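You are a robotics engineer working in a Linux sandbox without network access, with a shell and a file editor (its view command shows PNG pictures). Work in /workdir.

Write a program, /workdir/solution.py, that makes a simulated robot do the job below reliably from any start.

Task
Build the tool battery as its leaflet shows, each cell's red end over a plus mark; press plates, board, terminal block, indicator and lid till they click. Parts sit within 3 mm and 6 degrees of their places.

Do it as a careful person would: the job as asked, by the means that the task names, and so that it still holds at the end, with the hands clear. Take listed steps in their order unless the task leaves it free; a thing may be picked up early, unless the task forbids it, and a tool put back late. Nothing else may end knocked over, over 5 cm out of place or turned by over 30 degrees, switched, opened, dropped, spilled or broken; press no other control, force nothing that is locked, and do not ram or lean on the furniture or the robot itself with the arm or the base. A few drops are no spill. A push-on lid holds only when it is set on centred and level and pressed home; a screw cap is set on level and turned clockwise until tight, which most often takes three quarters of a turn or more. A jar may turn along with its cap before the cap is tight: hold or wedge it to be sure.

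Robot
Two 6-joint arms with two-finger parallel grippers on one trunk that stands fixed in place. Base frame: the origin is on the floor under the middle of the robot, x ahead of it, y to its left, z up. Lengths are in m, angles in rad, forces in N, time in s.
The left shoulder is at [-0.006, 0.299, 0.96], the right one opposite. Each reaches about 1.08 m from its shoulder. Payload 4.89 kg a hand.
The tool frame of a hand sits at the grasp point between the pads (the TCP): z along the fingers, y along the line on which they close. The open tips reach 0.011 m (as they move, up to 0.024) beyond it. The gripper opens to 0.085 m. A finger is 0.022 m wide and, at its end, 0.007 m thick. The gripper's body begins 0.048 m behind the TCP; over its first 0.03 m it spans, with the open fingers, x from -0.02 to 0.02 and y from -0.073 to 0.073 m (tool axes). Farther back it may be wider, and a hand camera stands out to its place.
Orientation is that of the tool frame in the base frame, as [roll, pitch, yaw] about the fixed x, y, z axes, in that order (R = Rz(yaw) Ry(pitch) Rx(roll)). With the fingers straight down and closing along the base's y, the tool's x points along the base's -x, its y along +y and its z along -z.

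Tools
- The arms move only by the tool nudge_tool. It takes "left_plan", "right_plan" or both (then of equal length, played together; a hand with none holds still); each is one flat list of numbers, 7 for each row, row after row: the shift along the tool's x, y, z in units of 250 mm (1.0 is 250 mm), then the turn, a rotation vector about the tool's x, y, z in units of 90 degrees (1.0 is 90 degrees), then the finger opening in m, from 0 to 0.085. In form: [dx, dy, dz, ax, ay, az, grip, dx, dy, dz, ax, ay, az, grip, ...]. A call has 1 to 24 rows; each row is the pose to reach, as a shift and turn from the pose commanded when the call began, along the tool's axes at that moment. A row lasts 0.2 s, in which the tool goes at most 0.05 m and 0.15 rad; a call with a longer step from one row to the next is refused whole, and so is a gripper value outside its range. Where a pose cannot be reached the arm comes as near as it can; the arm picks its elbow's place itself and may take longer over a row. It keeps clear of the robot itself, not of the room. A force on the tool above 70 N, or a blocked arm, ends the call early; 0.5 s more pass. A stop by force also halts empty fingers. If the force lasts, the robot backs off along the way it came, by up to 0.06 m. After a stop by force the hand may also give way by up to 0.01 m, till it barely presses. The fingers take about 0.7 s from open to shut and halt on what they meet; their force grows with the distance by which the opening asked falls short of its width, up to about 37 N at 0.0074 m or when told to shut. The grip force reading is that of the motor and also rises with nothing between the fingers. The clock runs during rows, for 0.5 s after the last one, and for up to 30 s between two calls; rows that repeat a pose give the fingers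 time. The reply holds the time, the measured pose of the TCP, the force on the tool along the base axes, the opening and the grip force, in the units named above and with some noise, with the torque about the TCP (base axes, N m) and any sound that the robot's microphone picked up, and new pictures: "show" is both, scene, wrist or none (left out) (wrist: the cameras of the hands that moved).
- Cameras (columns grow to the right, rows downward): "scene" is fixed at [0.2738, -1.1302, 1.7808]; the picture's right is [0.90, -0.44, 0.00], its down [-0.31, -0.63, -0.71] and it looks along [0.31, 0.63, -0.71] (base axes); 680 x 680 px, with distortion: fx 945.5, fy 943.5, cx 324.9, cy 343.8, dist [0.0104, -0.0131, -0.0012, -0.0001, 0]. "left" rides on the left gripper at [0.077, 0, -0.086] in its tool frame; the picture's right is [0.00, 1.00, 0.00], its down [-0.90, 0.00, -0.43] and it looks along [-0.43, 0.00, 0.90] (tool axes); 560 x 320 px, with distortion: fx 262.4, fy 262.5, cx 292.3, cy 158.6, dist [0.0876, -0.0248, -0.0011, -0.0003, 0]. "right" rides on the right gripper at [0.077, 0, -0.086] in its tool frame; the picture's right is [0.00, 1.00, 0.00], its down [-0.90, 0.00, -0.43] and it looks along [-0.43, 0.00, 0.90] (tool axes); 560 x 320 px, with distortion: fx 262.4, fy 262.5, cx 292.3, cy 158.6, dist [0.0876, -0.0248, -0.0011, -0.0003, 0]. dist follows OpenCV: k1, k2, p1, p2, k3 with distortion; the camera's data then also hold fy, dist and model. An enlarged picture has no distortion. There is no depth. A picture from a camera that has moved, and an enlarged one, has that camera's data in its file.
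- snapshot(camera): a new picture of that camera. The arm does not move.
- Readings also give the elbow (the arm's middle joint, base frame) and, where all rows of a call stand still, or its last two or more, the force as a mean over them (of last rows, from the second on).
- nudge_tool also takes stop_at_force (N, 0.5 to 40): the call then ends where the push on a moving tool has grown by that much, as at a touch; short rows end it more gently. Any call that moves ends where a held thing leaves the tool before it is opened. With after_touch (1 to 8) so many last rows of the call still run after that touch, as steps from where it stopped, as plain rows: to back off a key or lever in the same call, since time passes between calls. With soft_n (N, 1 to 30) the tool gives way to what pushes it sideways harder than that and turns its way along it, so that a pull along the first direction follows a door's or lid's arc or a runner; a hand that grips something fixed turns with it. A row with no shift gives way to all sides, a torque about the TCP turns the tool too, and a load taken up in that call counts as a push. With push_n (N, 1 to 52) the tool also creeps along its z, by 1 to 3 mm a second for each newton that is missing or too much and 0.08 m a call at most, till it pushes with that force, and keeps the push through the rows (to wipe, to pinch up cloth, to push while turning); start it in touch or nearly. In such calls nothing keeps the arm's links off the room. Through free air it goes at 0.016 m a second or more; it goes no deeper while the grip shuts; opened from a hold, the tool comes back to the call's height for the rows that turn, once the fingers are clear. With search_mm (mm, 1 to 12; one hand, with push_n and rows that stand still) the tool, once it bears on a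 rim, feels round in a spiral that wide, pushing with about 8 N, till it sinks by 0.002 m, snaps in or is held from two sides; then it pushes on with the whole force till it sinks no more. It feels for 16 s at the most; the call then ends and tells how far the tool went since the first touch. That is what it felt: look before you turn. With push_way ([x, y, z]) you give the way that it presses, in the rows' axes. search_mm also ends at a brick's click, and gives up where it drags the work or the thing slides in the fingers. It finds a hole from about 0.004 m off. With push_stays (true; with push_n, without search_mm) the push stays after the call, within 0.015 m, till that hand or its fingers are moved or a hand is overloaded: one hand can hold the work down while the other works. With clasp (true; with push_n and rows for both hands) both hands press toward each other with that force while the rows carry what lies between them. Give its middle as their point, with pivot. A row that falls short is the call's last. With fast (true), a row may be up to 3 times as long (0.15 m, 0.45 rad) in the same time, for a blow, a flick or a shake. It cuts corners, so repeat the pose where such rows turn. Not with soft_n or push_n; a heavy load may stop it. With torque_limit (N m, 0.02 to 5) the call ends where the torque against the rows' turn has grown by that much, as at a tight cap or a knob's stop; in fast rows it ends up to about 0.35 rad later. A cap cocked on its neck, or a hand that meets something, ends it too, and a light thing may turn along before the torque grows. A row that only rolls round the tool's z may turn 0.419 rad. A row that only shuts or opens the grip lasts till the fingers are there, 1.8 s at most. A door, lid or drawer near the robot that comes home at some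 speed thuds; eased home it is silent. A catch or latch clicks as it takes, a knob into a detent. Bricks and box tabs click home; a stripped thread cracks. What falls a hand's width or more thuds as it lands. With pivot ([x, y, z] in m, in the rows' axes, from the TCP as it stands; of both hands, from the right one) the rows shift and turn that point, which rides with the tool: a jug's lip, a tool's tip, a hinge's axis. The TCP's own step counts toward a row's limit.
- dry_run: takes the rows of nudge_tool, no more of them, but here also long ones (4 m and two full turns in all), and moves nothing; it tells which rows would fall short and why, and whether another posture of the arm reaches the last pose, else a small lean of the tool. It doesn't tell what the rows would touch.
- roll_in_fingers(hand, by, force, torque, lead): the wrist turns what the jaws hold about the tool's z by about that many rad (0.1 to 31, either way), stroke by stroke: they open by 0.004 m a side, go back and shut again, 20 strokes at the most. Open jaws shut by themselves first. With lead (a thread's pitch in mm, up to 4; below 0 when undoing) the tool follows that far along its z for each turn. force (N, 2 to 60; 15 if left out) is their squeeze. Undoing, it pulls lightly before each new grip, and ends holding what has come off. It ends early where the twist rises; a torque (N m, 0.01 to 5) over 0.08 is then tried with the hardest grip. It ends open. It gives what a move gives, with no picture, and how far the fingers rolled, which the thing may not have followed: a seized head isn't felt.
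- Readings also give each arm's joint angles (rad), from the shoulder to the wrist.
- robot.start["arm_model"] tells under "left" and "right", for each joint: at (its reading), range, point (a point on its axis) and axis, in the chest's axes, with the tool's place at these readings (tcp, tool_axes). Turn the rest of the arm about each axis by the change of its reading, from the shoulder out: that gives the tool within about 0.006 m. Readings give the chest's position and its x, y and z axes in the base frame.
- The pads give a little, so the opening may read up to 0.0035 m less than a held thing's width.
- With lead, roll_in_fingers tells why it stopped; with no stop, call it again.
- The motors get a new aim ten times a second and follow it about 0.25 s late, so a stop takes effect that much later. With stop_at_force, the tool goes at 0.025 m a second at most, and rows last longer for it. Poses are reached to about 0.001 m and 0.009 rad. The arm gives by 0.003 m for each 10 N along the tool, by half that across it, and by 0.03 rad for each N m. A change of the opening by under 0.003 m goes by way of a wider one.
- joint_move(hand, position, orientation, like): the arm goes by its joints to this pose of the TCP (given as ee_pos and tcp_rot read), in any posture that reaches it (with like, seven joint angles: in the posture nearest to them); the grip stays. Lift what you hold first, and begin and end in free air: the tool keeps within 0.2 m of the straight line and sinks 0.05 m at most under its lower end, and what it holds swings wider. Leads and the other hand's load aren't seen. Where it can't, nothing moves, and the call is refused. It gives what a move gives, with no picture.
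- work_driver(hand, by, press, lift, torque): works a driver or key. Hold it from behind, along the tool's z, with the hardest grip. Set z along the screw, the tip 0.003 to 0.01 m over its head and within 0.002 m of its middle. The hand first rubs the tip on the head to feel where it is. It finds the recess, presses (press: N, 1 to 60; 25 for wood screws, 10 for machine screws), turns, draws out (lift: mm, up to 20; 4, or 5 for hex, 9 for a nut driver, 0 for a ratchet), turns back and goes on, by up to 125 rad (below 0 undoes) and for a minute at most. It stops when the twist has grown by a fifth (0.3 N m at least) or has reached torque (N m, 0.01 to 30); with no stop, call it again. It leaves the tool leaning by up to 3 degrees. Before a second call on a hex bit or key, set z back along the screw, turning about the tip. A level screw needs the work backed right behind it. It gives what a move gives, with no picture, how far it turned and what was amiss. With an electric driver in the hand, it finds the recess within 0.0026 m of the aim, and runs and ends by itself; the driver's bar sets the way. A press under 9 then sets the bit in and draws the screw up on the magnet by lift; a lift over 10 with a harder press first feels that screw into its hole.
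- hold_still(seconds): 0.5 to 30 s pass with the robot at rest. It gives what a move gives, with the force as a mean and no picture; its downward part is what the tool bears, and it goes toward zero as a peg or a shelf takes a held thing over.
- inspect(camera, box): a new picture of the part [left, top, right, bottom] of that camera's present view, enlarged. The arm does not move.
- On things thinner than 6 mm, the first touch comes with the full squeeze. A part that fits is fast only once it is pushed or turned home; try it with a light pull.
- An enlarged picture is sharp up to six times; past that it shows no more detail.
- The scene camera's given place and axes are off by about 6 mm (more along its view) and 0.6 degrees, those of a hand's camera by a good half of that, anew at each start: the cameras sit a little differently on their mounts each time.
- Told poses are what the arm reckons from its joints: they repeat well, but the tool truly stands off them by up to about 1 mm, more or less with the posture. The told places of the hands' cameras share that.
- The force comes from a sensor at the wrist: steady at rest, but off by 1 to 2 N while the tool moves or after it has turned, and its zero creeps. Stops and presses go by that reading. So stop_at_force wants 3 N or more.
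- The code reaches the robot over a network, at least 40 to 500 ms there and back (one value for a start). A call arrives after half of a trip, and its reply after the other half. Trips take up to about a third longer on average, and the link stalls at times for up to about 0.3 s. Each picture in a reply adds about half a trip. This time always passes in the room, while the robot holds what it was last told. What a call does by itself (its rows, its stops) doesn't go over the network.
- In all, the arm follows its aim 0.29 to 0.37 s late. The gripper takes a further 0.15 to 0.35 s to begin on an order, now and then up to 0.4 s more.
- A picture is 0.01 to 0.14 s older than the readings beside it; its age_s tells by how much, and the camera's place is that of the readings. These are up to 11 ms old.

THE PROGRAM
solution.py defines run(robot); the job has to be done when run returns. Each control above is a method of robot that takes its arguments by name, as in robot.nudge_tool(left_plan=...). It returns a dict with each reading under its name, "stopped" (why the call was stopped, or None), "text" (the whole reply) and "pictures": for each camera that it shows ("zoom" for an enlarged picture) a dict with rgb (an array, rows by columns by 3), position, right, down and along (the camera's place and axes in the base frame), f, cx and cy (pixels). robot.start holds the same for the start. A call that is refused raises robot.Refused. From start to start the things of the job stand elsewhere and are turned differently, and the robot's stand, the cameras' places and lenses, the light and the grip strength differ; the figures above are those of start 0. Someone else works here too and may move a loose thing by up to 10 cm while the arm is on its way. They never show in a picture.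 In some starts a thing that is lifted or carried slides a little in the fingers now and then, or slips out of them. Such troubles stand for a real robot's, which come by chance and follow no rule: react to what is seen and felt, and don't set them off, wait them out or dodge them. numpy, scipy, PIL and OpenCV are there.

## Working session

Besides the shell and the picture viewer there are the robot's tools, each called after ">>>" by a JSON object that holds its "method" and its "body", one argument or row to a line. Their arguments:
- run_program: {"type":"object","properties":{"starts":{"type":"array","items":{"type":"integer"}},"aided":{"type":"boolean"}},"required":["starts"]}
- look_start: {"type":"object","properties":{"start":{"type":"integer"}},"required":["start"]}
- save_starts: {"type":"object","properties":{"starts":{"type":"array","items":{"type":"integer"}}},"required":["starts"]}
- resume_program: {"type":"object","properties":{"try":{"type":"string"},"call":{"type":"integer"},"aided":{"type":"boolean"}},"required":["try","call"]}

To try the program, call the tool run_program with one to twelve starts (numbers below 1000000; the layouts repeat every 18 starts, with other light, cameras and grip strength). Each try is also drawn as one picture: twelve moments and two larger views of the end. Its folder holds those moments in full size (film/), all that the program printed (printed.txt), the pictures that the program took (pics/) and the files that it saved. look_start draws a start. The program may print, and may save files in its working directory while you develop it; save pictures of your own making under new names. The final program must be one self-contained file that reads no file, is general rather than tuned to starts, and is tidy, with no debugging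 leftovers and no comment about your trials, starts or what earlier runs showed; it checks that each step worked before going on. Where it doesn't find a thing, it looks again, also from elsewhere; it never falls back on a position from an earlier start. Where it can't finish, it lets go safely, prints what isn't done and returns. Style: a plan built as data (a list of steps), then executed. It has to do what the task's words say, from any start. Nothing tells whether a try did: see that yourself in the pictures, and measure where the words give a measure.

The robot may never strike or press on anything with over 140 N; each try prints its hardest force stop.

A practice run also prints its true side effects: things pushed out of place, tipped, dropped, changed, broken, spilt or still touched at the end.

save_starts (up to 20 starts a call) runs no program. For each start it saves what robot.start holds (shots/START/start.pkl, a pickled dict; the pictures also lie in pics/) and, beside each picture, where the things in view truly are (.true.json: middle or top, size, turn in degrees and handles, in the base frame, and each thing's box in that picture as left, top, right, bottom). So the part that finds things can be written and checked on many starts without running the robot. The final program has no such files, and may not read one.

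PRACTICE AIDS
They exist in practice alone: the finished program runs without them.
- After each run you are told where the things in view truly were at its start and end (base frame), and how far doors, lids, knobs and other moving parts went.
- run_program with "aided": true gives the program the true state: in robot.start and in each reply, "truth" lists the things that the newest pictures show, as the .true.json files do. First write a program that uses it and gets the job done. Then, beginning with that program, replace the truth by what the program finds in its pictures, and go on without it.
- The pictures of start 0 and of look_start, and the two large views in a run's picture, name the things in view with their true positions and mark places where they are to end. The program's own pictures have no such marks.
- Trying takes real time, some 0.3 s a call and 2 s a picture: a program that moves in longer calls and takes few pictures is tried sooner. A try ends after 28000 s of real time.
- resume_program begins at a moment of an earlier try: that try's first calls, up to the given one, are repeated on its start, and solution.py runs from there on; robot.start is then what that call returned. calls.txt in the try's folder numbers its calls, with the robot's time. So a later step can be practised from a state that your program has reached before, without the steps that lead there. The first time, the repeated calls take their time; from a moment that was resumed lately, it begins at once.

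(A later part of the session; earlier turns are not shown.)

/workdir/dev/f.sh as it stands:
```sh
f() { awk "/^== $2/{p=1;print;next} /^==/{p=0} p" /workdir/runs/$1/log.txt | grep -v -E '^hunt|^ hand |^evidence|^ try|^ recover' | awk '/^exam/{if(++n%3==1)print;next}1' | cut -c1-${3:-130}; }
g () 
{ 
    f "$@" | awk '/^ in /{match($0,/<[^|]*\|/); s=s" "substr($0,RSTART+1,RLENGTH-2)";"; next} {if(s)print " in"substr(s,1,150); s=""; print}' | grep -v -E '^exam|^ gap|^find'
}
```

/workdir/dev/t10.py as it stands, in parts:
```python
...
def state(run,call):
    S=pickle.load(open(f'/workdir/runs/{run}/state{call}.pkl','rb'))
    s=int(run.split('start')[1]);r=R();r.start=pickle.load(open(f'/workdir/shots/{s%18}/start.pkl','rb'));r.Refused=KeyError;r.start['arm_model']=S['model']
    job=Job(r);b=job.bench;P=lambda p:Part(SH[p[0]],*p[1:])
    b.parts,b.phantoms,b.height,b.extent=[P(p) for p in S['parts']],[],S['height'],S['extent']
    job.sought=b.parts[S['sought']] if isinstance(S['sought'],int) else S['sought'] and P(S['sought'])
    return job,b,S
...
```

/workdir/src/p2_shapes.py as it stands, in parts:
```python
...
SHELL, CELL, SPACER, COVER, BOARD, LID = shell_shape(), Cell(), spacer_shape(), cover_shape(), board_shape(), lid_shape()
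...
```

>>> {"method": "run_program", "body": {
  "starts": [100,101,102,103,104,105,106,107]
}}

```text
start 100: the program ran to its end; ended at 2792 s after 728 calls; force stops 0; side effects: none; picture: runs/022_start100/film.png
truly, at the start (base frame, m): black pack shell middle [0.888, -0.271, 0.751], turned 174.0 degrees; teal cell middle [0.698, 0.013, 0.755], turned -93.0 degrees; teal cell middle [0.696, -0.023, 0.755], turned -93.0 degrees; teal cell middle [0.694, -0.059, 0.755], turned -93.0 degrees; teal cell middle [0.692, -0.095, 0.755], turned -93.0 degrees; teal cell middle [0.691, -0.131, 0.755], turned -93.0 degrees; teal cell middle [0.707, -0.42, 0.755], turned -89.0 degrees; teal cell middle [0.708, -0.456, 0.755], turned -89.0 degrees; teal cell middle [0.708, -0.492, 0.755], turned -89.0 degrees; teal cell middle [0.709, -0.528, 0.755], turned -89.0 degrees; teal cell middle [0.709, -0.564, 0.755], turned -89.0 degrees; ribbed cell spacer middle [0.968, -0.073, 0.748], turned -85.0 degrees; black cell cover middle [0.842, -0.613, 0.749], turned 139.0 degrees; orange release catch middle [0.665, -0.258, 0.752], turned -167.0 degrees; red contact plate middle [0.81, -0.07, 0.765], turned -100.0 degrees; blue contact plate middle [0.85, -0.077, 0.765], turned -100.0 degrees
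truly, at the end (base frame, m): black pack shell middle [0.853, -0.284, 0.751], turned -180.0 degrees; teal cell middle [0.698, 0.013, 0.755], turned -93.0 degrees; teal cell middle [0.696, -0.023, 0.755], turned -93.0 degrees; teal cell middle [0.694, -0.059, 0.755], turned -93.0 degrees; teal cell middle [0.831, -0.285, 0.753], turned 0.0 degrees; teal cell middle [0.875, -0.284, 0.753], turned 0.0 degrees; teal cell middle [0.897, -0.284, 0.753], turned -180.0 degrees; teal cell middle [0.853, -0.285, 0.753], turned 0.0 degrees; teal cell middle [0.808, -0.284, 0.753], turned -180.0 degrees; teal cell middle [0.709, -0.528, 0.755], turned -89.0 degrees; teal cell middle [0.709, -0.564, 0.755], turned -89.0 degrees; ribbed cell spacer middle [0.792, -0.23, 0.772], turned -149.0 degrees; black cell cover middle [0.842, -0.613, 0.749], turned 139.0 degrees; orange release catch middle [0.665, -0.258, 0.752], turned -167.0 degrees; red contact plate middle [0.852, -0.249, 0.764], turned -180.0 degrees; blue contact plate middle [0.853, -0.319, 0.764], turned -180.0 degrees
lower cell 3: DEV DROP
lower cell 4: DEV DROP
lower cell 4: the fingers did not get the cell
lower cell 4: the fingers did not get the cell
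lower cell 4: the fingers did not get the cell
lower cell 4: the fingers did not get the cell
lower cell 4: the fingers did not get the cell
lower cell 4: something is in the way at the cell
lower cell 4: the held thing left the tool
lower cell 4: the lower cell 4 is not in its seat
lower cell 4: the held thing left the tool
lower cell 5: DEV DROP
lower cell 5: something is in the way at the cell
lower cell 5: something is in the way at the cell
lower cell 5: something is in the way at the cell
spacer: DEV DROP
spacer: what looked like the spacer is something else
spacer: something is in the way at the spacer
spacer: what looked like the spacer is something else
spacer: what looked like the spacer is something else
spacer: what looked like the spacer is something else
spacer: what looked like the spacer is something else
spacer: what looked like the spacer is something else
spacer: what looked like the spacer is something else
spacer: what looked like the spacer is something else
spacer: what looked like the spacer is something else
spacer: what looked like the spacer is something else
spacer: neither hand can get at the spacer
spacer: neither hand can get at the spacer
Not done: spacer, upper cell 1, upper cell 2, upper cell 3, upper cell 4, upper cell 5, cover, board, catch, terminal block, indicator, lid
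real 5019 cpu 1544

start 101: the program ran to its end; ended at 2648 s after 720 calls; force stops 0; side effects: none; picture: runs/022_start101/film.png
truly, at the start (base frame, m): black pack shell middle [0.858, -0.352, 0.751], turned 108.0 degrees; teal cell middle [0.655, 0.002, 0.755], turned -82.0 degrees; teal cell middle [0.661, -0.033, 0.755], turned -82.0 degrees; teal cell middle [0.666, -0.069, 0.755], turned -82.0 degrees; teal cell middle [0.671, -0.104, 0.755], turned -82.0 degrees; teal cell middle [0.677, -0.14, 0.755], turned -82.0 degrees; teal cell middle [0.668, -0.457, 0.755], turned -88.0 degrees; teal cell middle [0.669, -0.493, 0.755], turned -88.0 degrees; teal cell middle [0.67, -0.529, 0.755], turned -88.0 degrees; teal cell middle [0.671, -0.565, 0.755], turned -88.0 degrees; teal cell middle [0.673, -0.601, 0.755], turned -88.0 degrees; ribbed cell spacer middle [0.928, -0.036, 0.748], turned 149.0 degrees; black cell cover middle [0.808, -0.577, 0.749], turned 102.0 degrees; orange release catch middle [0.754, -0.449, 0.752], turned 14.0 degrees; red contact plate middle [0.769, -0.085, 0.765], turned -103.0 degrees; blue contact plate middle [0.808, -0.094, 0.765], turned -103.0 degrees
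truly, at the end (base frame, m): black pack shell middle [0.86, -0.354, 0.751], turned 108.0 degrees; teal cell middle [0.847, -0.314, 0.774], turned 108.0 degrees; teal cell middle [0.853, -0.334, 0.774], turned -72.0 degrees; teal cell middle [0.861, -0.356, 0.774], turned 108.0 degrees; teal cell middle [0.867, -0.376, 0.774], turned -72.0 degrees; teal cell middle [0.853, -0.334, 0.753], turned -72.0 degrees; ribbed cell spacer middle [0.86, -0.355, 0.765], turned 108.0 degrees; black cell cover middle [0.86, -0.355, 0.787], turned 108.0 degrees; orange release catch middle [0.754, -0.449, 0.752], turned 14.0 degrees; red contact plate middle [0.893, -0.343, 0.764], turned 108.0 degrees; blue contact plate middle [0.826, -0.365, 0.764], turned 108.0 degrees; blue balance board middle [0.811, -0.375, 0.764], turned 108.0 degrees; green terminal block middle [0.605, -0.582, 0.753], turned -170.0 degrees; white charge indicator middle [0.663, -0.204, 0.749], turned -75.0 degrees; grey pack lid middle [0.939, -0.68, 0.767], turned 171.0 degrees; cell rest middle [0.67, -0.529, 0.745], turned -88.0 degrees
lower cell 5: DEV DROP
spacer: the fingers did not get the spacer
spacer: DEV DROP
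cover: DEV DROP
board: DEV DROP
board: neither hand can get at the board
board: what looked like the board is something else
board: what looked like the board is something else
board: what looked like the board is something else
board: no board is in sight
board: what looked like the board is something else
board: what looked like the board is something else
board: what looked like the board is something else
board: what looked like the board is something else
board: no board is in sight
board: what looked like the board is something else
board: what looked like the board is something else
board: what looked like the board is something else
Not done: board, catch, terminal block, indicator, lid
real 4189 cpu 962

start 102: the program ran to its end; ended at 1126 s after 498 calls; force stops 0; side effects: none; picture: runs/022_start102/film.png
truly, at the start (base frame, m): black pack shell middle [0.862, -0.194, 0.751], turned 85.0 degrees; teal cell middle [0.644, 0.078, 0.755], turned -92.0 degrees; teal cell middle [0.643, 0.042, 0.755], turned -92.0 degrees; teal cell middle [0.641, 0.006, 0.755], turned -92.0 degrees; teal cell middle [0.64, -0.03, 0.755], turned -92.0 degrees; teal cell middle [0.638, -0.066, 0.755], turned -92.0 degrees; teal cell middle [0.694, -0.303, 0.755], turned -73.0 degrees; teal cell middle [0.704, -0.338, 0.755], turned -73.0 degrees; teal cell middle [0.714, -0.372, 0.755], turned -73.0 degrees; teal cell middle [0.724, -0.407, 0.755], turned -73.0 degrees; teal cell middle [0.735, -0.441, 0.755], turned -73.0 degrees; ribbed cell spacer middle [0.949, 0.061, 0.748], turned -29.0 degrees; black cell cover middle [0.734, -0.608, 0.749], turned -1.0 degrees; orange release catch middle [0.902, -0.07, 0.752], turned 71.0 degrees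; red contact plate middle [0.749, -0.042, 0.765], turned -71.0 degrees; blue contact plate middle [0.787, -0.029, 0.765], turned -71.0 degrees
truly, at the end (base frame, m): black pack shell middle [0.862, -0.194, 0.751], turned 85.0 degrees; teal cell middle [0.865, -0.15, 0.774], turned 85.0 degrees; teal cell middle [0.864, -0.172, 0.774], turned -95.0 degrees; teal cell middle [0.862, -0.194, 0.774], turned 85.0 degrees; teal cell middle [0.859, -0.237, 0.774], turned 85.0 degrees; teal cell middle [0.866, -0.15, 0.753], turned 85.0 degrees; teal cell middle [0.858, -0.237, 0.753], turned 85.0 degrees; teal cell middle [0.86, -0.216, 0.753], turned -95.0 degrees; teal cell middle [0.862, -0.193, 0.753], turned 85.0 degrees; teal cell middle [0.864, -0.171, 0.753], turned -95.0 degrees; teal cell middle [0.86, -0.215, 0.774], turned -95.0 degrees; ribbed cell spacer middle [0.862, -0.193, 0.765], turned -95.0 degrees; black cell cover middle [0.863, -0.193, 0.787], turned 85.0 degrees; orange release catch middle [0.866, -0.149, 0.799], turned 86.0 degrees; red contact plate middle [0.897, -0.196, 0.764], turned 85.0 degrees; blue contact plate middle [0.827, -0.191, 0.764], turned 86.0 degrees
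cover: DEV DROP
board: DEV DROP
catch: DEV DROP
terminal block: DEV DROP
lid: DEV DROP
The battery is built.
real 1852 cpu 291

start 103: the program ran to its end; ended at 1755 s after 640 calls; force stops 0; side effects: none; picture: runs/022_start103/film.png
truly, at the start (base frame, m): black pack shell middle [0.913, -0.233, 0.751], turned 2.0 degrees; teal cell middle [0.782, 0.026, 0.755], turned -99.0 degrees; teal cell middle [0.777, -0.009, 0.755], turned -99.0 degrees; teal cell middle [0.771, -0.045, 0.755], turned -99.0 degrees; teal cell middle [0.766, -0.08, 0.755], turned -99.0 degrees; teal cell middle [0.76, -0.116, 0.755], turned -99.0 degrees; teal cell middle [0.79, -0.433, 0.755], turned -68.0 degrees; teal cell middle [0.803, -0.466, 0.755], turned -68.0 degrees; teal cell middle [0.817, -0.5, 0.755], turned -68.0 degrees; teal cell middle [0.831, -0.533, 0.755], turned -68.0 degrees; teal cell middle [0.844, -0.566, 0.755], turned -68.0 degrees; ribbed cell spacer middle [1.012, -0.014, 0.748], turned 79.0 degrees; black cell cover middle [0.966, -0.361, 0.749], turned 85.0 degrees; orange release catch middle [1.017, -0.257, 0.752], turned 65.0 degrees; red contact plate middle [0.877, -0.072, 0.765], turned -89.0 degrees; blue contact plate middle [0.917, -0.071, 0.765], turned -89.0 degrees
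truly, at the end (base frame, m): black pack shell middle [0.909, -0.233, 0.751], turned 2.0 degrees; teal cell middle [0.887, -0.234, 0.774], turned -178.0 degrees; teal cell middle [0.953, -0.232, 0.753], turned 2.0 degrees; teal cell middle [0.909, -0.233, 0.753], turned 2.0 degrees; teal cell middle [0.865, -0.235, 0.753], turned 2.0 degrees; teal cell middle [0.954, -0.232, 0.774], turned -178.0 degrees; teal cell middle [0.887, -0.234, 0.753], turned -178.0 degrees; teal cell middle [0.931, -0.233, 0.753], turned -178.0 degrees; teal cell middle [0.865, -0.235, 0.774], turned 2.0 degrees; teal cell middle [0.909, -0.233, 0.774], turned 2.0 degrees; teal cell middle [0.931, -0.232, 0.774], turned -178.0 degrees; ribbed cell spacer middle [0.909, -0.233, 0.765], turned -178.0 degrees; black cell cover middle [0.91, -0.232, 0.787], turned 2.0 degrees; orange release catch middle [0.955, -0.231, 0.799], turned -178.0 degrees; red contact plate middle [0.91, -0.268, 0.764], turned 2.0 degrees; blue contact plate middle [0.908, -0.198, 0.764], turned 2.0 degrees
lower cell 1: DEV DROP
lower cell 2: DEV DROP
lower cell 3: DEV DROP
lower cell 4: DEV DROP
lower cell 5: DEV DROP
spacer: DEV DROP
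cover: DEV DROP
board: DEV DROP
terminal block: DEV DROP
indicator: DEV DROP
The battery is built.
real 2747 cpu 531

start 104: the program ran to its end; ended at 4503 s after 1734 calls; force stops 0; side effects: none; picture: runs/022_start104/film.png
truly, at the start (base frame, m): black pack shell middle [0.814, -0.323, 0.751], turned -37.0 degrees; teal cell middle [0.639, 0.088, 0.755], turned -91.0 degrees; teal cell middle [0.639, 0.052, 0.755], turned -91.0 degrees; teal cell middle [0.638, 0.016, 0.755], turned -91.0 degrees; teal cell middle [0.638, -0.02, 0.755], turned -91.0 degrees; teal cell middle [0.637, -0.056, 0.755], turned -91.0 degrees; teal cell middle [0.685, -0.39, 0.755], turned -91.0 degrees; teal cell middle [0.684, -0.426, 0.755], turned -91.0 degrees; teal cell middle [0.684, -0.462, 0.755], turned -91.0 degrees; teal cell middle [0.683, -0.498, 0.755], turned -91.0 degrees; teal cell middle [0.682, -0.534, 0.755], turned -91.0 degrees; ribbed cell spacer middle [0.929, -0.016, 0.748], turned -52.0 degrees; black cell cover middle [0.79, -0.473, 0.749], turned -89.0 degrees; orange release catch middle [0.606, -0.378, 0.752], turned 21.0 degrees; red contact plate middle [0.766, 0.027, 0.765], turned -118.0 degrees; blue contact plate middle [0.801, 0.009, 0.765], turned -118.0 degrees
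truly, at the end (base frame, m): black pack shell middle [0.813, -0.298, 0.751], turned -53.0 degrees; teal cell middle [0.639, 0.088, 0.755], turned -91.0 degrees; teal cell middle [0.639, 0.052, 0.755], turned -91.0 degrees; teal cell middle [0.638, 0.016, 0.755], turned -91.0 degrees; teal cell middle [0.638, -0.02, 0.755], turned -91.0 degrees; teal cell middle [0.637, -0.056, 0.755], turned -91.0 degrees; teal cell middle [0.787, -0.262, 0.753], turned -53.0 degrees; teal cell middle [0.8, -0.28, 0.753], turned 127.0 degrees; teal cell middle [0.812, -0.298, 0.753], turned -53.0 degrees; teal cell middle [0.682, -0.499, 0.755], turned -91.0 degrees; teal cell middle [0.682, -0.536, 0.755], turned -91.0 degrees; ribbed cell spacer middle [0.929, -0.016, 0.748], turned -52.0 degrees; black cell cover middle [0.79, -0.473, 0.749], turned -89.0 degrees; orange release catch middle [0.606, -0.378, 0.752], turned 21.0 degrees; red contact plate middle [0.785, -0.319, 0.764], turned -53.0 degrees; blue contact plate middle [0.841, -0.277, 0.764], turned -53.0 degrees
lower cell 1: the held thing left the tool
lower cell 1: the pack is not where it was
lower cell 1: the lower cell 1 is not in its seat
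lower cell 1: the lower cell 1 does not go in
lower cell 1: the lower cell 1 does not go in
lower cell 1: the lower cell 1 does not go in
lower cell 2: the lower cell 2 does not go in
lower cell 2: the lower cell 2 does not go in
lower cell 2: the lower cell 2 does not go in
lower cell 2: the lower cell 2 does not go in
lower cell 2: the lower cell 2 does not go in
lower cell 2: the lower cell 2 does not go in
lower cell 2: the lower cell 2 does not go in
lower cell 2: the lower cell 2 is not in its seat
lower cell 2: the lower cell 2 does not go in
lower cell 2: the lower cell 2 does not go in
lower cell 2: the lower cell 2 does not go in
lower cell 3: the right arm fell short
lower cell 3: the right arm fell short
lower cell 3: the fingers did not get the cell
lower cell 3: something is in the way at the cell
lower cell 3: something is in the way at the cell
lower cell 3: something is in the way at the cell
lower cell 3: something is in the way at the cell
lower cell 3: something is in the way at the cell
lower cell 3: something is in the way at the cell
lower cell 3: the fingers did not get the cell
lower cell 3: the fingers did not get the cell
lower cell 3: something is in the way at the cell
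lower cell 3: the fingers did not get the cell
lower cell 3: the fingers did not get the cell
Not done: lower cell 3, lower cell 4, lower cell 5, spacer, upper cell 1, upper cell 2, upper cell 3, upper cell 4, upper cell 5, cover, board, catch, terminal block, indicator, lid
real 7470 cpu 1740

start 105: the program ran to its end; ended at 1929 s after 628 calls; force stops 0; side effects: none; picture: runs/022_start105/film.png
truly, at the start (base frame, m): black pack shell middle [0.854, -0.324, 0.751], turned 25.0 degrees; teal cell middle [0.647, 0.105, 0.755], turned -85.0 degrees; teal cell middle [0.65, 0.07, 0.755], turned -85.0 degrees; teal cell middle [0.654, 0.034, 0.755], turned -85.0 degrees; teal cell middle [0.657, -0.002, 0.755], turned -85.0 degrees; teal cell middle [0.66, -0.038, 0.755], turned -85.0 degrees; teal cell middle [0.639, -0.375, 0.755], turned -82.0 degrees; teal cell middle [0.644, -0.411, 0.755], turned -82.0 degrees; teal cell middle [0.649, -0.446, 0.755], turned -82.0 degrees; teal cell middle [0.653, -0.482, 0.755], turned -82.0 degrees; teal cell middle [0.658, -0.518, 0.755], turned -82.0 degrees; ribbed cell spacer middle [0.924, 0.068, 0.748], turned -21.0 degrees; black cell cover middle [0.775, -0.468, 0.749], turned -93.0 degrees; orange release catch middle [0.796, -0.577, 0.752], turned -94.0 degrees; red contact plate middle [0.782, -0.059, 0.765], turned -95.0 degrees; blue contact plate middle [0.822, -0.062, 0.765], turned -95.0 degrees
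truly, at the end (base frame, m): black pack shell middle [0.854, -0.322, 0.751], turned 26.0 degrees; teal cell middle [0.892, -0.304, 0.774], turned 26.0 degrees; teal cell middle [0.872, -0.313, 0.774], turned -154.0 degrees; teal cell middle [0.853, -0.323, 0.774], turned 26.0 degrees; teal cell middle [0.833, -0.333, 0.774], turned -154.0 degrees; teal cell middle [0.814, -0.342, 0.774], turned 26.0 degrees; teal cell middle [0.814, -0.341, 0.753], turned 26.0 degrees; teal cell middle [0.834, -0.331, 0.753], turned -154.0 degrees; ribbed cell spacer middle [0.853, -0.322, 0.765], turned -154.0 degrees; black cell cover middle [0.818, -0.256, 0.757], turned 26.0 degrees; orange release catch middle [0.796, -0.577, 0.752], turned -94.0 degrees; red contact plate middle [0.869, -0.354, 0.764], turned 26.0 degrees; blue contact plate middle [0.839, -0.29, 0.764], turned 26.0 degrees; blue balance board middle [0.74, -0.185, 0.747], turned -84.0 degrees; green terminal block middle [0.664, -0.101, 0.753], turned -65.0 degrees; white charge indicator middle [0.697, -0.275, 0.749], turned 13.0 degrees
lower cell 4: DEV DROP
upper cell 4: DEV DROP
cover: DEV DROP
cover: something is in the way at the cover
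cover: something is in the way at the cover
cover: something is in the way at the cover
cover: something is in the way at the cover
cover: something is in the way at the cover
cover: something is in the way at the cover
cover: something is in the way at the cover
cover: something is in the way at the cover
cover: something is in the way at the cover
cover: something is in the way at the cover
cover: something is in the way at the cover
cover: something is in the way at the cover
cover: something is in the way at the cover
Not done: cover, board, catch, terminal block, indicator, lid
real 3318 cpu 770

start 106: the program ran to its end; ended at 1238 s after 561 calls; force stops 0; side effects: none; picture: runs/022_start106/film.png
truly, at the start (base frame, m): black pack shell middle [0.799, -0.214, 0.751], turned -92.0 degrees; teal cell middle [0.675, 0.068, 0.755], turned -86.0 degrees; teal cell middle [0.678, 0.032, 0.755], turned -86.0 degrees; teal cell middle [0.68, -0.004, 0.755], turned -86.0 degrees; teal cell middle [0.683, -0.04, 0.755], turned -86.0 degrees; teal cell middle [0.686, -0.076, 0.755], turned -86.0 degrees; teal cell middle [0.659, -0.408, 0.755], turned -95.0 degrees; teal cell middle [0.656, -0.444, 0.755], turned -95.0 degrees; teal cell middle [0.652, -0.48, 0.755], turned -95.0 degrees; teal cell middle [0.649, -0.516, 0.755], turned -95.0 degrees; teal cell middle [0.646, -0.551, 0.755], turned -95.0 degrees; ribbed cell spacer middle [1.037, -0.006, 0.748], turned -11.0 degrees; black cell cover middle [0.772, -0.421, 0.749], turned -101.0 degrees; orange release catch middle [0.881, -0.204, 0.752], turned -53.0 degrees; red contact plate middle [0.839, -0.08, 0.765], turned -64.0 degrees; blue contact plate middle [0.874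, -0.062, 0.765], turned -64.0 degrees
truly, at the end (base frame, m): black pack shell middle [0.799, -0.213, 0.751], turned -92.0 degrees; teal cell middle [0.799, -0.213, 0.774], turned -92.0 degrees; teal cell middle [0.801, -0.169, 0.774], turned -92.0 degrees; teal cell middle [0.797, -0.258, 0.753], turned -92.0 degrees; teal cell middle [0.799, -0.236, 0.753], turned 88.0 degrees; teal cell middle [0.799, -0.192, 0.753], turned 88.0 degrees; teal cell middle [0.8, -0.17, 0.753], turned -92.0 degrees; teal cell middle [0.799, -0.213, 0.753], turned -92.0 degrees; ribbed cell spacer middle [0.799, -0.213, 0.765], turned -92.0 degrees; black cell cover middle [0.8, -0.213, 0.787], turned -92.0 degrees; orange release catch middle [0.798, -0.258, 0.799], turned -92.0 degrees; red contact plate middle [0.764, -0.212, 0.764], turned -92.0 degrees; blue contact plate middle [0.834, -0.215, 0.764], turned -92.0 degrees; blue balance board middle [0.8, -0.206, 0.794], turned -92.0 degrees; green terminal block middle [0.799, -0.228, 0.802], turned -92.0 degrees; white charge indicator middle [0.801, -0.18, 0.799], turned 88.0 degrees
spacer: DEV DROP
board: DEV DROP
catch: DEV DROP
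terminal block: DEV DROP
indicator: DEV DROP
lid: DEV DROP
The battery is built.
real 1969 cpu 331

start 107: the program ran to its end; ended at 1611 s after 607 calls; force stops 0; side effects: none; picture: runs/022_start107/film.png
truly, at the start (base frame, m): black pack shell middle [0.792, -0.246, 0.751], turned 26.0 degrees; teal cell middle [0.661, 0.056, 0.755], turned -86.0 degrees; teal cell middle [0.664, 0.02, 0.755], turned -86.0 degrees; teal cell middle [0.666, -0.016, 0.755], turned -86.0 degrees; teal cell middle [0.669, -0.052, 0.755], turned -86.0 degrees; teal cell middle [0.672, -0.088, 0.755], turned -86.0 degrees; teal cell middle [0.663, -0.39, 0.755], turned -91.0 degrees; teal cell middle [0.662, -0.426, 0.755], turned -91.0 degrees; teal cell middle [0.661, -0.462, 0.755], turned -91.0 degrees; teal cell middle [0.66, -0.498, 0.755], turned -91.0 degrees; teal cell middle [0.66, -0.534, 0.755], turned -91.0 degrees; ribbed cell spacer middle [0.944, 0.049, 0.748], turned 160.0 degrees; black cell cover middle [0.79, -0.466, 0.749], turned 5.0 degrees; orange release catch middle [0.908, -0.428, 0.752], turned 132.0 degrees; red contact plate middle [0.791, 0.022, 0.765], turned -100.0 degrees; blue contact plate middle [0.831, 0.015, 0.765], turned -100.0 degrees
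truly, at the end (base frame, m): black pack shell middle [0.791, -0.246, 0.751], turned 26.0 degrees; teal cell middle [0.83, -0.228, 0.774], turned 26.0 degrees; teal cell middle [0.791, -0.247, 0.774], turned 26.0 degrees; teal cell middle [0.751, -0.266, 0.774], turned 26.0 degrees; teal cell middle [0.811, -0.237, 0.753], turned -154.0 degrees; teal cell middle [0.771, -0.256, 0.753], turned 26.0 degrees; teal cell middle [0.752, -0.266, 0.753], turned 26.0 degrees; teal cell middle [0.791, -0.246, 0.753], turned 26.0 degrees; ribbed cell spacer middle [0.791, -0.247, 0.765], turned 26.0 degrees; black cell cover middle [0.791, -0.247, 0.787], turned 26.0 degrees; orange release catch middle [0.831, -0.228, 0.799], turned 26.0 degrees; red contact plate middle [0.807, -0.278, 0.764], turned 26.0 degrees; blue contact plate middle [0.776, -0.215, 0.764], turned 26.0 degrees; blue balance board middle [0.785, -0.25, 0.794], turned 26.0 degrees; green terminal block middle [0.804, -0.241, 0.802], turned -154.0 degrees; white charge indicator middle [0.761, -0.261, 0.799], turned 26.0 degrees
lower cell 2: DEV DROP
spacer: DEV DROP
cover: DEV DROP
cover: neither hand can get at the cover
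catch: DEV DROP
indicator: DEV DROP
The battery is built.
real 2724 cpu 537
```

```bash
cd /workdir; . dev/f.sh; g 022_start104 'lower cell 1' 150 | head -42; grep -n -E '^(hunt|far)' runs/022_start104/log.txt | head -12 | tr '\n' ' '
```

```text
== lower cell 1 206.50 call81
 hold <0 0 17.7|180.0 0 0>
 see cell .85 <-.5 .2 0|0 0 0> v27
 got .64 <-.8 .1 0|0 0 .3> <0 0 -.2|0 -.3 0> v28
TROUBLE lower cell 1 the held thing left the tool call89
settle cell .76 <683.0 -498.2 755.4|0 0 179.1> .73 <683.0 -498.2 755.4|.1 0 179.1> .73 <683.0 -498.2 755.4|.1 0 179.1>
 hold <0 0 17.7|180.0 0 0>
 see cell .85 <0 .1 0|0 0 -.8> v35
 got .63 <-.7 0 0|0 0 0> <0 0 -.1|0 -.4 0> v36
 see pack .24 <-3.2 2.4 0|0 0 .6> v38
TROUBLE lower cell 1 the pack is not where it was call115
 down .00 <-.1 .3 -.2|0 0 0> [1.2 .2 .1]
far pack .60 <-12.0 16.4 0|0 0 -15.1>
settle cell .78 <683.6 -425.6 755.2|-.3 0 179.1> .78 <683.7 -425.6 755.2|-.3 0 179.1> .78 <683.7 -425.6 755.2|-.3 0 179.1>
 hold <0 0 17.7|180.0 0 0>
 see cell .85 <.1 0 0|0 0 0> v45
 got .64 <-.2 0 0|0 0 -.1> <0 0 -.2|0 -.5 0> v46
 see pack .62 <.1 .2 0|0 0 0> v48
 in .3 -.5 18.4;
 see pack .63 <-.2 .1 0|0 0 .1> v50
 see cell .46 <1.8 -2.7 0|0 0 0> v51
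 off 3.26 .00 .01
TROUBLE lower cell 1 the lower cell 1 is not in its seat call155
settle cell .75 <787.8 -268.6 771.4|-.2 -.1 -141.7> .75 <787.8 -268.6 771.4|-.2 -.1 -141.7> .75 <787.8 -268.6 771.4|-.2 -.1 -141.6>
 hold <0 0 17.7|180.0 0 0>
 see cell .84 <.4 0 0|0 0 -.6> v58
 got .63 <-.4 0 0|0 0 .1> <0 0 -.2|0 -.5 0> v59
 see pack .63 <-.2 .3 0|0 0 -.1> v61
 in .7 -.4 36.4; .6 .1 36.3; .3 -.2 36.3; .6 -.4 36.3; .3 -.1 36.2; .6 -.4 36.2; .2 -.9 36.4; .1 -.6 36.4; .3 .6 36.1; .6 .4 36.1; .2 -.3 36.5; .2 -.5 36
TROUBLE lower cell 1 the lower cell 1 does not go in call237
 down .00 <.6 .2 .1|0 0 0> [.8 -.1 1.2]
settle cell .78 <683.8 -461.4 755.1|.4 0 179.0> .78 <683.8 -461.4 755.1|.4 0 179.0> .78 <683.8 -461.4 755.1|.3 0 179.0>
 hold <0 0 17.7|180.0 0 0>
 see cell .85 <0 0 0|0 0 0> v79
 got .64 <-.1 0 0|0 0 .1> <0 0 -.2|0 -.5 0> v80
 see pack .63 <.1 .5 0|0 0 0> v82
 in .7 0 36.2; 1.0 -.1 36.2; .7 -.2 36.5; .9 -.2 36.5; .9 .2 36.4; .4 .7 36.3; -.2 -.4 36.3; 0 -.6 36.3; .3 .1 36.5; .5 -.1 36.5; -.4 -.2 37.0; -.1 -.6 3
TROUBLE lower cell 1 the lower cell 1 does not go in call325
 down .00 <0 -.4 -.2|0 0 0> [-.2 0 1.1]
settle cell .78 <683.7 -461.7 755.1|-.1 0 178.9> .78 <683.7 -461.7 755.1|-.1 0 178.9> .78 <683.7 -461.7 755.1|-.1 0 178.9>
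 hold <0 0 17.7|180.0 0 0>
 see cell .83 <.1 -.1 0|0 0 .1> v100
55:hunt v29 56:hunt v30 57:hunt v31 72:far pack .60 <-12.0 16.4 0|0 0 -15.1> 74:hunt v39 75:hunt v40 76:hunt v41 95:hunt v52 96:hunt v53 97:hunt v54 146:hunt v73 147:hunt v74 
```

```bash
cd /workdir/dev; cat sv.py | head -20; python3 sv.py 022_start104:30,38,40,50,53,74 0.75
```

```text
from lib import *
ims=[]
for a in sys.argv[1:]:
    if ':' in a:
        run,ns=a.split(':');ims+=[(run,int(n)) for n in ns.split(',')]
    else: s=float(a)
sheet([big(*loadv(r,n),s=s) for r,n in ims],'sv',2 if s>1 else 3)
```

View /workdir/pics/sv.png

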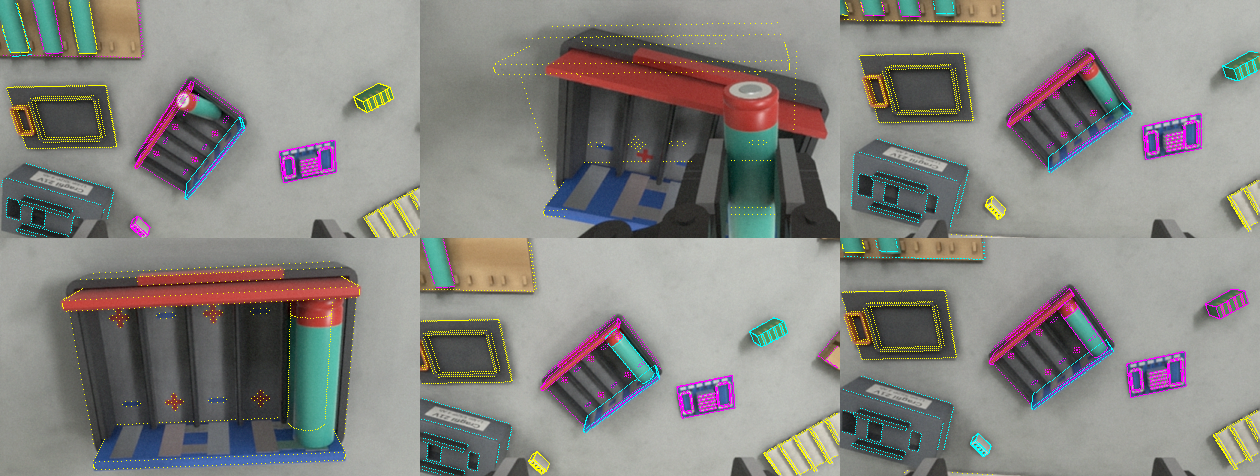

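```bash
cd /workdir; grep -E '^(found|find|gone)' runs/022_start104/log.txt | head -8 | cut -c1-140; cd dev; python3 - <<'E'
from t10 import *
for c in (81,89,115,155):
    job,b,S=state('022_start104',c)
    print(c,[(*(p.middle*1e3).round().astype(int).tolist(),int(p.sure)) for p in b.parts if p.shape is CELL])
E
cd ..; grep -h '^found' runs/022*/log.txt runs/017*/log.txt | sort | uniq -c
```

```text
found 24 unsure red plate blue plate missing
find cell .74 <684.1 -426.5 754.6|-1.2 0 179.6> .71 <684.3 -488.3 772.7|0 0 -176.4>
find cell .79 <681.3 -429.7 748.7|0 0 179.4> .75 <682.7 -427.1 752.7|8.0 .1 -177.9>
find cell .77 <787.2 -268.8 772.7|0 0 -141.4> .75 <787.4 -268.8 771.0|-.2 -.1 -141.6>
find cell .78 <681.9 -467.2 748.7|0 0 179.1> .74 <683.3 -463.7 752.7|8.3 .3 -176.1>
find cell .78 <681.0 -467.7 748.7|0 0 179.4> .70 <679.6 -470.9 745.4|4.7 .1 -177.9>
find cell .79 <681.8 -467.1 748.7|0 0 179.4> .71 <680.6 -469.7 746.0|5.8 .2 -176.6>
find cell .78 <676.4 -468.2 748.7|0 0 179.6> .74 <675.3 -470.4 746.4|2.7 0 -179.1>
81 [(638, 16, 755, 1), (682, -534, 755, 1), (637, -56, 755, 1), (638, 52, 755, 1), (683, -498, 755, 1), (683, -462, 755, 1), (639, 88, 755, 1), (684, -426, 755, 1), (684, -390, 755, 1), (637, -20, 755, 1)]
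89 [(638, 16, 755, 1), (682, -534, 755, 1), (637, -56, 755, 1), (638, 52, 755, 1), (683, -498, 755, 1), (683, -462, 755, 1), (639, 88, 755, 1), (684, -426, 755, 1), (686, -390, 755, 1), (637, -20, 755, 1)]
115 [(638, 16, 755, 1), (682, -534, 755, 1), (637, -56, 755, 1), (638, 52, 755, 1), (683, -498, 755, 1), (683, -462, 755, 1), (639, 88, 755, 1), (779, -297, 804, 1), (637, -20, 755, 1), (683, -498, 755, 1)]
155 [(638, 16, 755, 1), (682, -534, 755, 1), (637, -56, 755, 1), (638, 52, 755, 1), (683, -498, 755, 1), (684, -462, 755, 1), (639, 88, 755, 1), (637, -20, 755, 1), (683, -498, 755, 1), (785, -267, 753, 1)]
      1 found 23 unsure cover red plate blue plate terminal block missing indicator
      1 found 23 unsure red plate blue plate missing lid
      2 found 24 unsure lid red plate blue plate missing
     15 found 24 unsure red plate blue plate missing
      1 found 24 unsure red plate blue plate terminal block missing
```

```bash
cd /workdir; . dev/f.sh; f 022_start100 'spacer' 125 | sed -n '4,16p'; f 022_start101 'board' 125 | sed -n '5,11p'; f 022_start105 'cover' 125 | sed -n '6,19p'; f 022_start107 'cover' 125 | sed -n '6,13p'
```

```text
 gap 24.90 [.1 .2 0] <.1 -.6 .6|.2 -.3 -.1>
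 got .60 <0 -.1 0|0 0 -.1> <0 .6 .5|.6 -.1 0> v167
TROUBLE spacer DEV DROP call507
find spacer .53 <602.5 -95.2 756.8|127.0 -127.6 0> .49 <804.6 -234.1 740.0|0 0 42.0>
settle spacer .33 <624.4 -75.9 756.8|123.2 -131.2 0> .26 <599.4 -90.5 740.0|0 0 -3.6> .17 <624.9 -63.1 750.6|-121.9 130.3 8.5
exam v171
TROUBLE spacer what looked like the spacer is something else call523
find spacer .64 <803.0 -237.3 751.6|-17.4 -5.6 32.9> .58 <803.3 -237.1 740.0|0 0 33.0>
settle spacer .53 <796.3 -235.5 758.6|-30.3 -9.5 32.5> .35 <795.0 -233.3 756.5|-7.2 -4.7 33.8> .34 <788.8 -244.1 740.0|0 0 32
exam v177
 hold <0 -11.2 33.5|-111.6 -111.6 -27.8>
 see spacer .70 <-.2 -1.7 -1.0|0 .1 -.1> v180
TROUBLE spacer something is in the way at the spacer call545
 got .60 <-.4 -.1 0|0 0 -.3> <-.1 0 -.1|0 .6 0> v142
TROUBLE board DEV DROP call410
find board .46 <787.3 -126.6 754.9|8.3 179.8 0> .44 <800.4 -127.5 754.9|16.4 179.3 0>
find catch .78 <753.6 -448.8 740.1|0 0 14.0> .75 <753.5 -448.9 739.3|-.2 -.6 13.9>
settle board .55 <784.2 -114.7 740.1|0 0 -12.6> .28 <799.7 -118.7 754.9|178.9 -20.2 0> .24 <783.1 -114.3 740.8|3.0 11.1 -12.1
exam v146
TROUBLE board neither hand can get at the board call426
TROUBLE cover DEV DROP call363
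find cover .67 <819.4 -257.3 748.4|-14.8 -3.5 25.5> .67 <819.2 -257.2 748.8|-15.5 -3.4 25.4>
settle cover .63 <819.2 -257.6 748.7|-15.7 -3.8 25.5> .63 <819.2 -257.8 748.5|-14.9 -3.7 25.6> .50 <819.1 -257.4 740.0|0 0 25
exam v129
 hold <0 0 30.2|0 180.0 0>
 see cover .70 <0 .3 .1|0 0 -.1> v132
TROUBLE cover something is in the way at the cover call383
find cover .65 <818.2 -254.0 761.4|160.5 36.3 4.1> .64 <818.5 -255.6 750.0|0 0 26.9>
settle cover .64 <819.2 -257.5 748.4|-15.7 -3.9 25.5> .59 <817.4 -254.2 761.4|160.5 36.6 5.6> .50 <819.1 -256.7 740.0|0 0 25.
exam v136
 hold <4.3 0 31.2|0 -168.0 0>
 see cover .71 <.2 .4 .1|0 0 -.1> v139
TROUBLE cover something is in the way at the cover call403
find cover .65 <819.6 -257.4 748.3|-15.2 -3.6 25.4> .63 <818.3 -253.9 761.3|-38.7 171.1 -24.0>
TROUBLE cover DEV DROP call338
gone terminal block .18
find cover .75 <926.5 -564.9 740.0|0 0 8.3> .72 <925.1 -563.4 756.4|179.6 12.6 0>
find terminal block .34 <555.4 -269.9 755.0|84.7 -36.0 -36.0> .33 <555.6 -269.8 755.0|-44.0 -98.9 98.9>
settle cover .67 <938.7 -567.8 756.4|179.6 12.0 0> .42 <928.2 -569.8 740.0|0 0 8.0> -.14 <919.1 -578.2 720.0|-2.1 3.0 6.9>
exam v126
TROUBLE cover neither hand can get at the cover call353
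find cover .56 <781.1 -395.9 740.0|0 0 20.9> .52 <784.1 -405.3 756.4|177.6 29.5 0>
```

```bash
cd /workdir/dev; python3 sv.py 022_start100:177,179 022_start101:144,146 022_start105:129,130,131 022_start107:126,127 0.6
```

```text
(no output)
```

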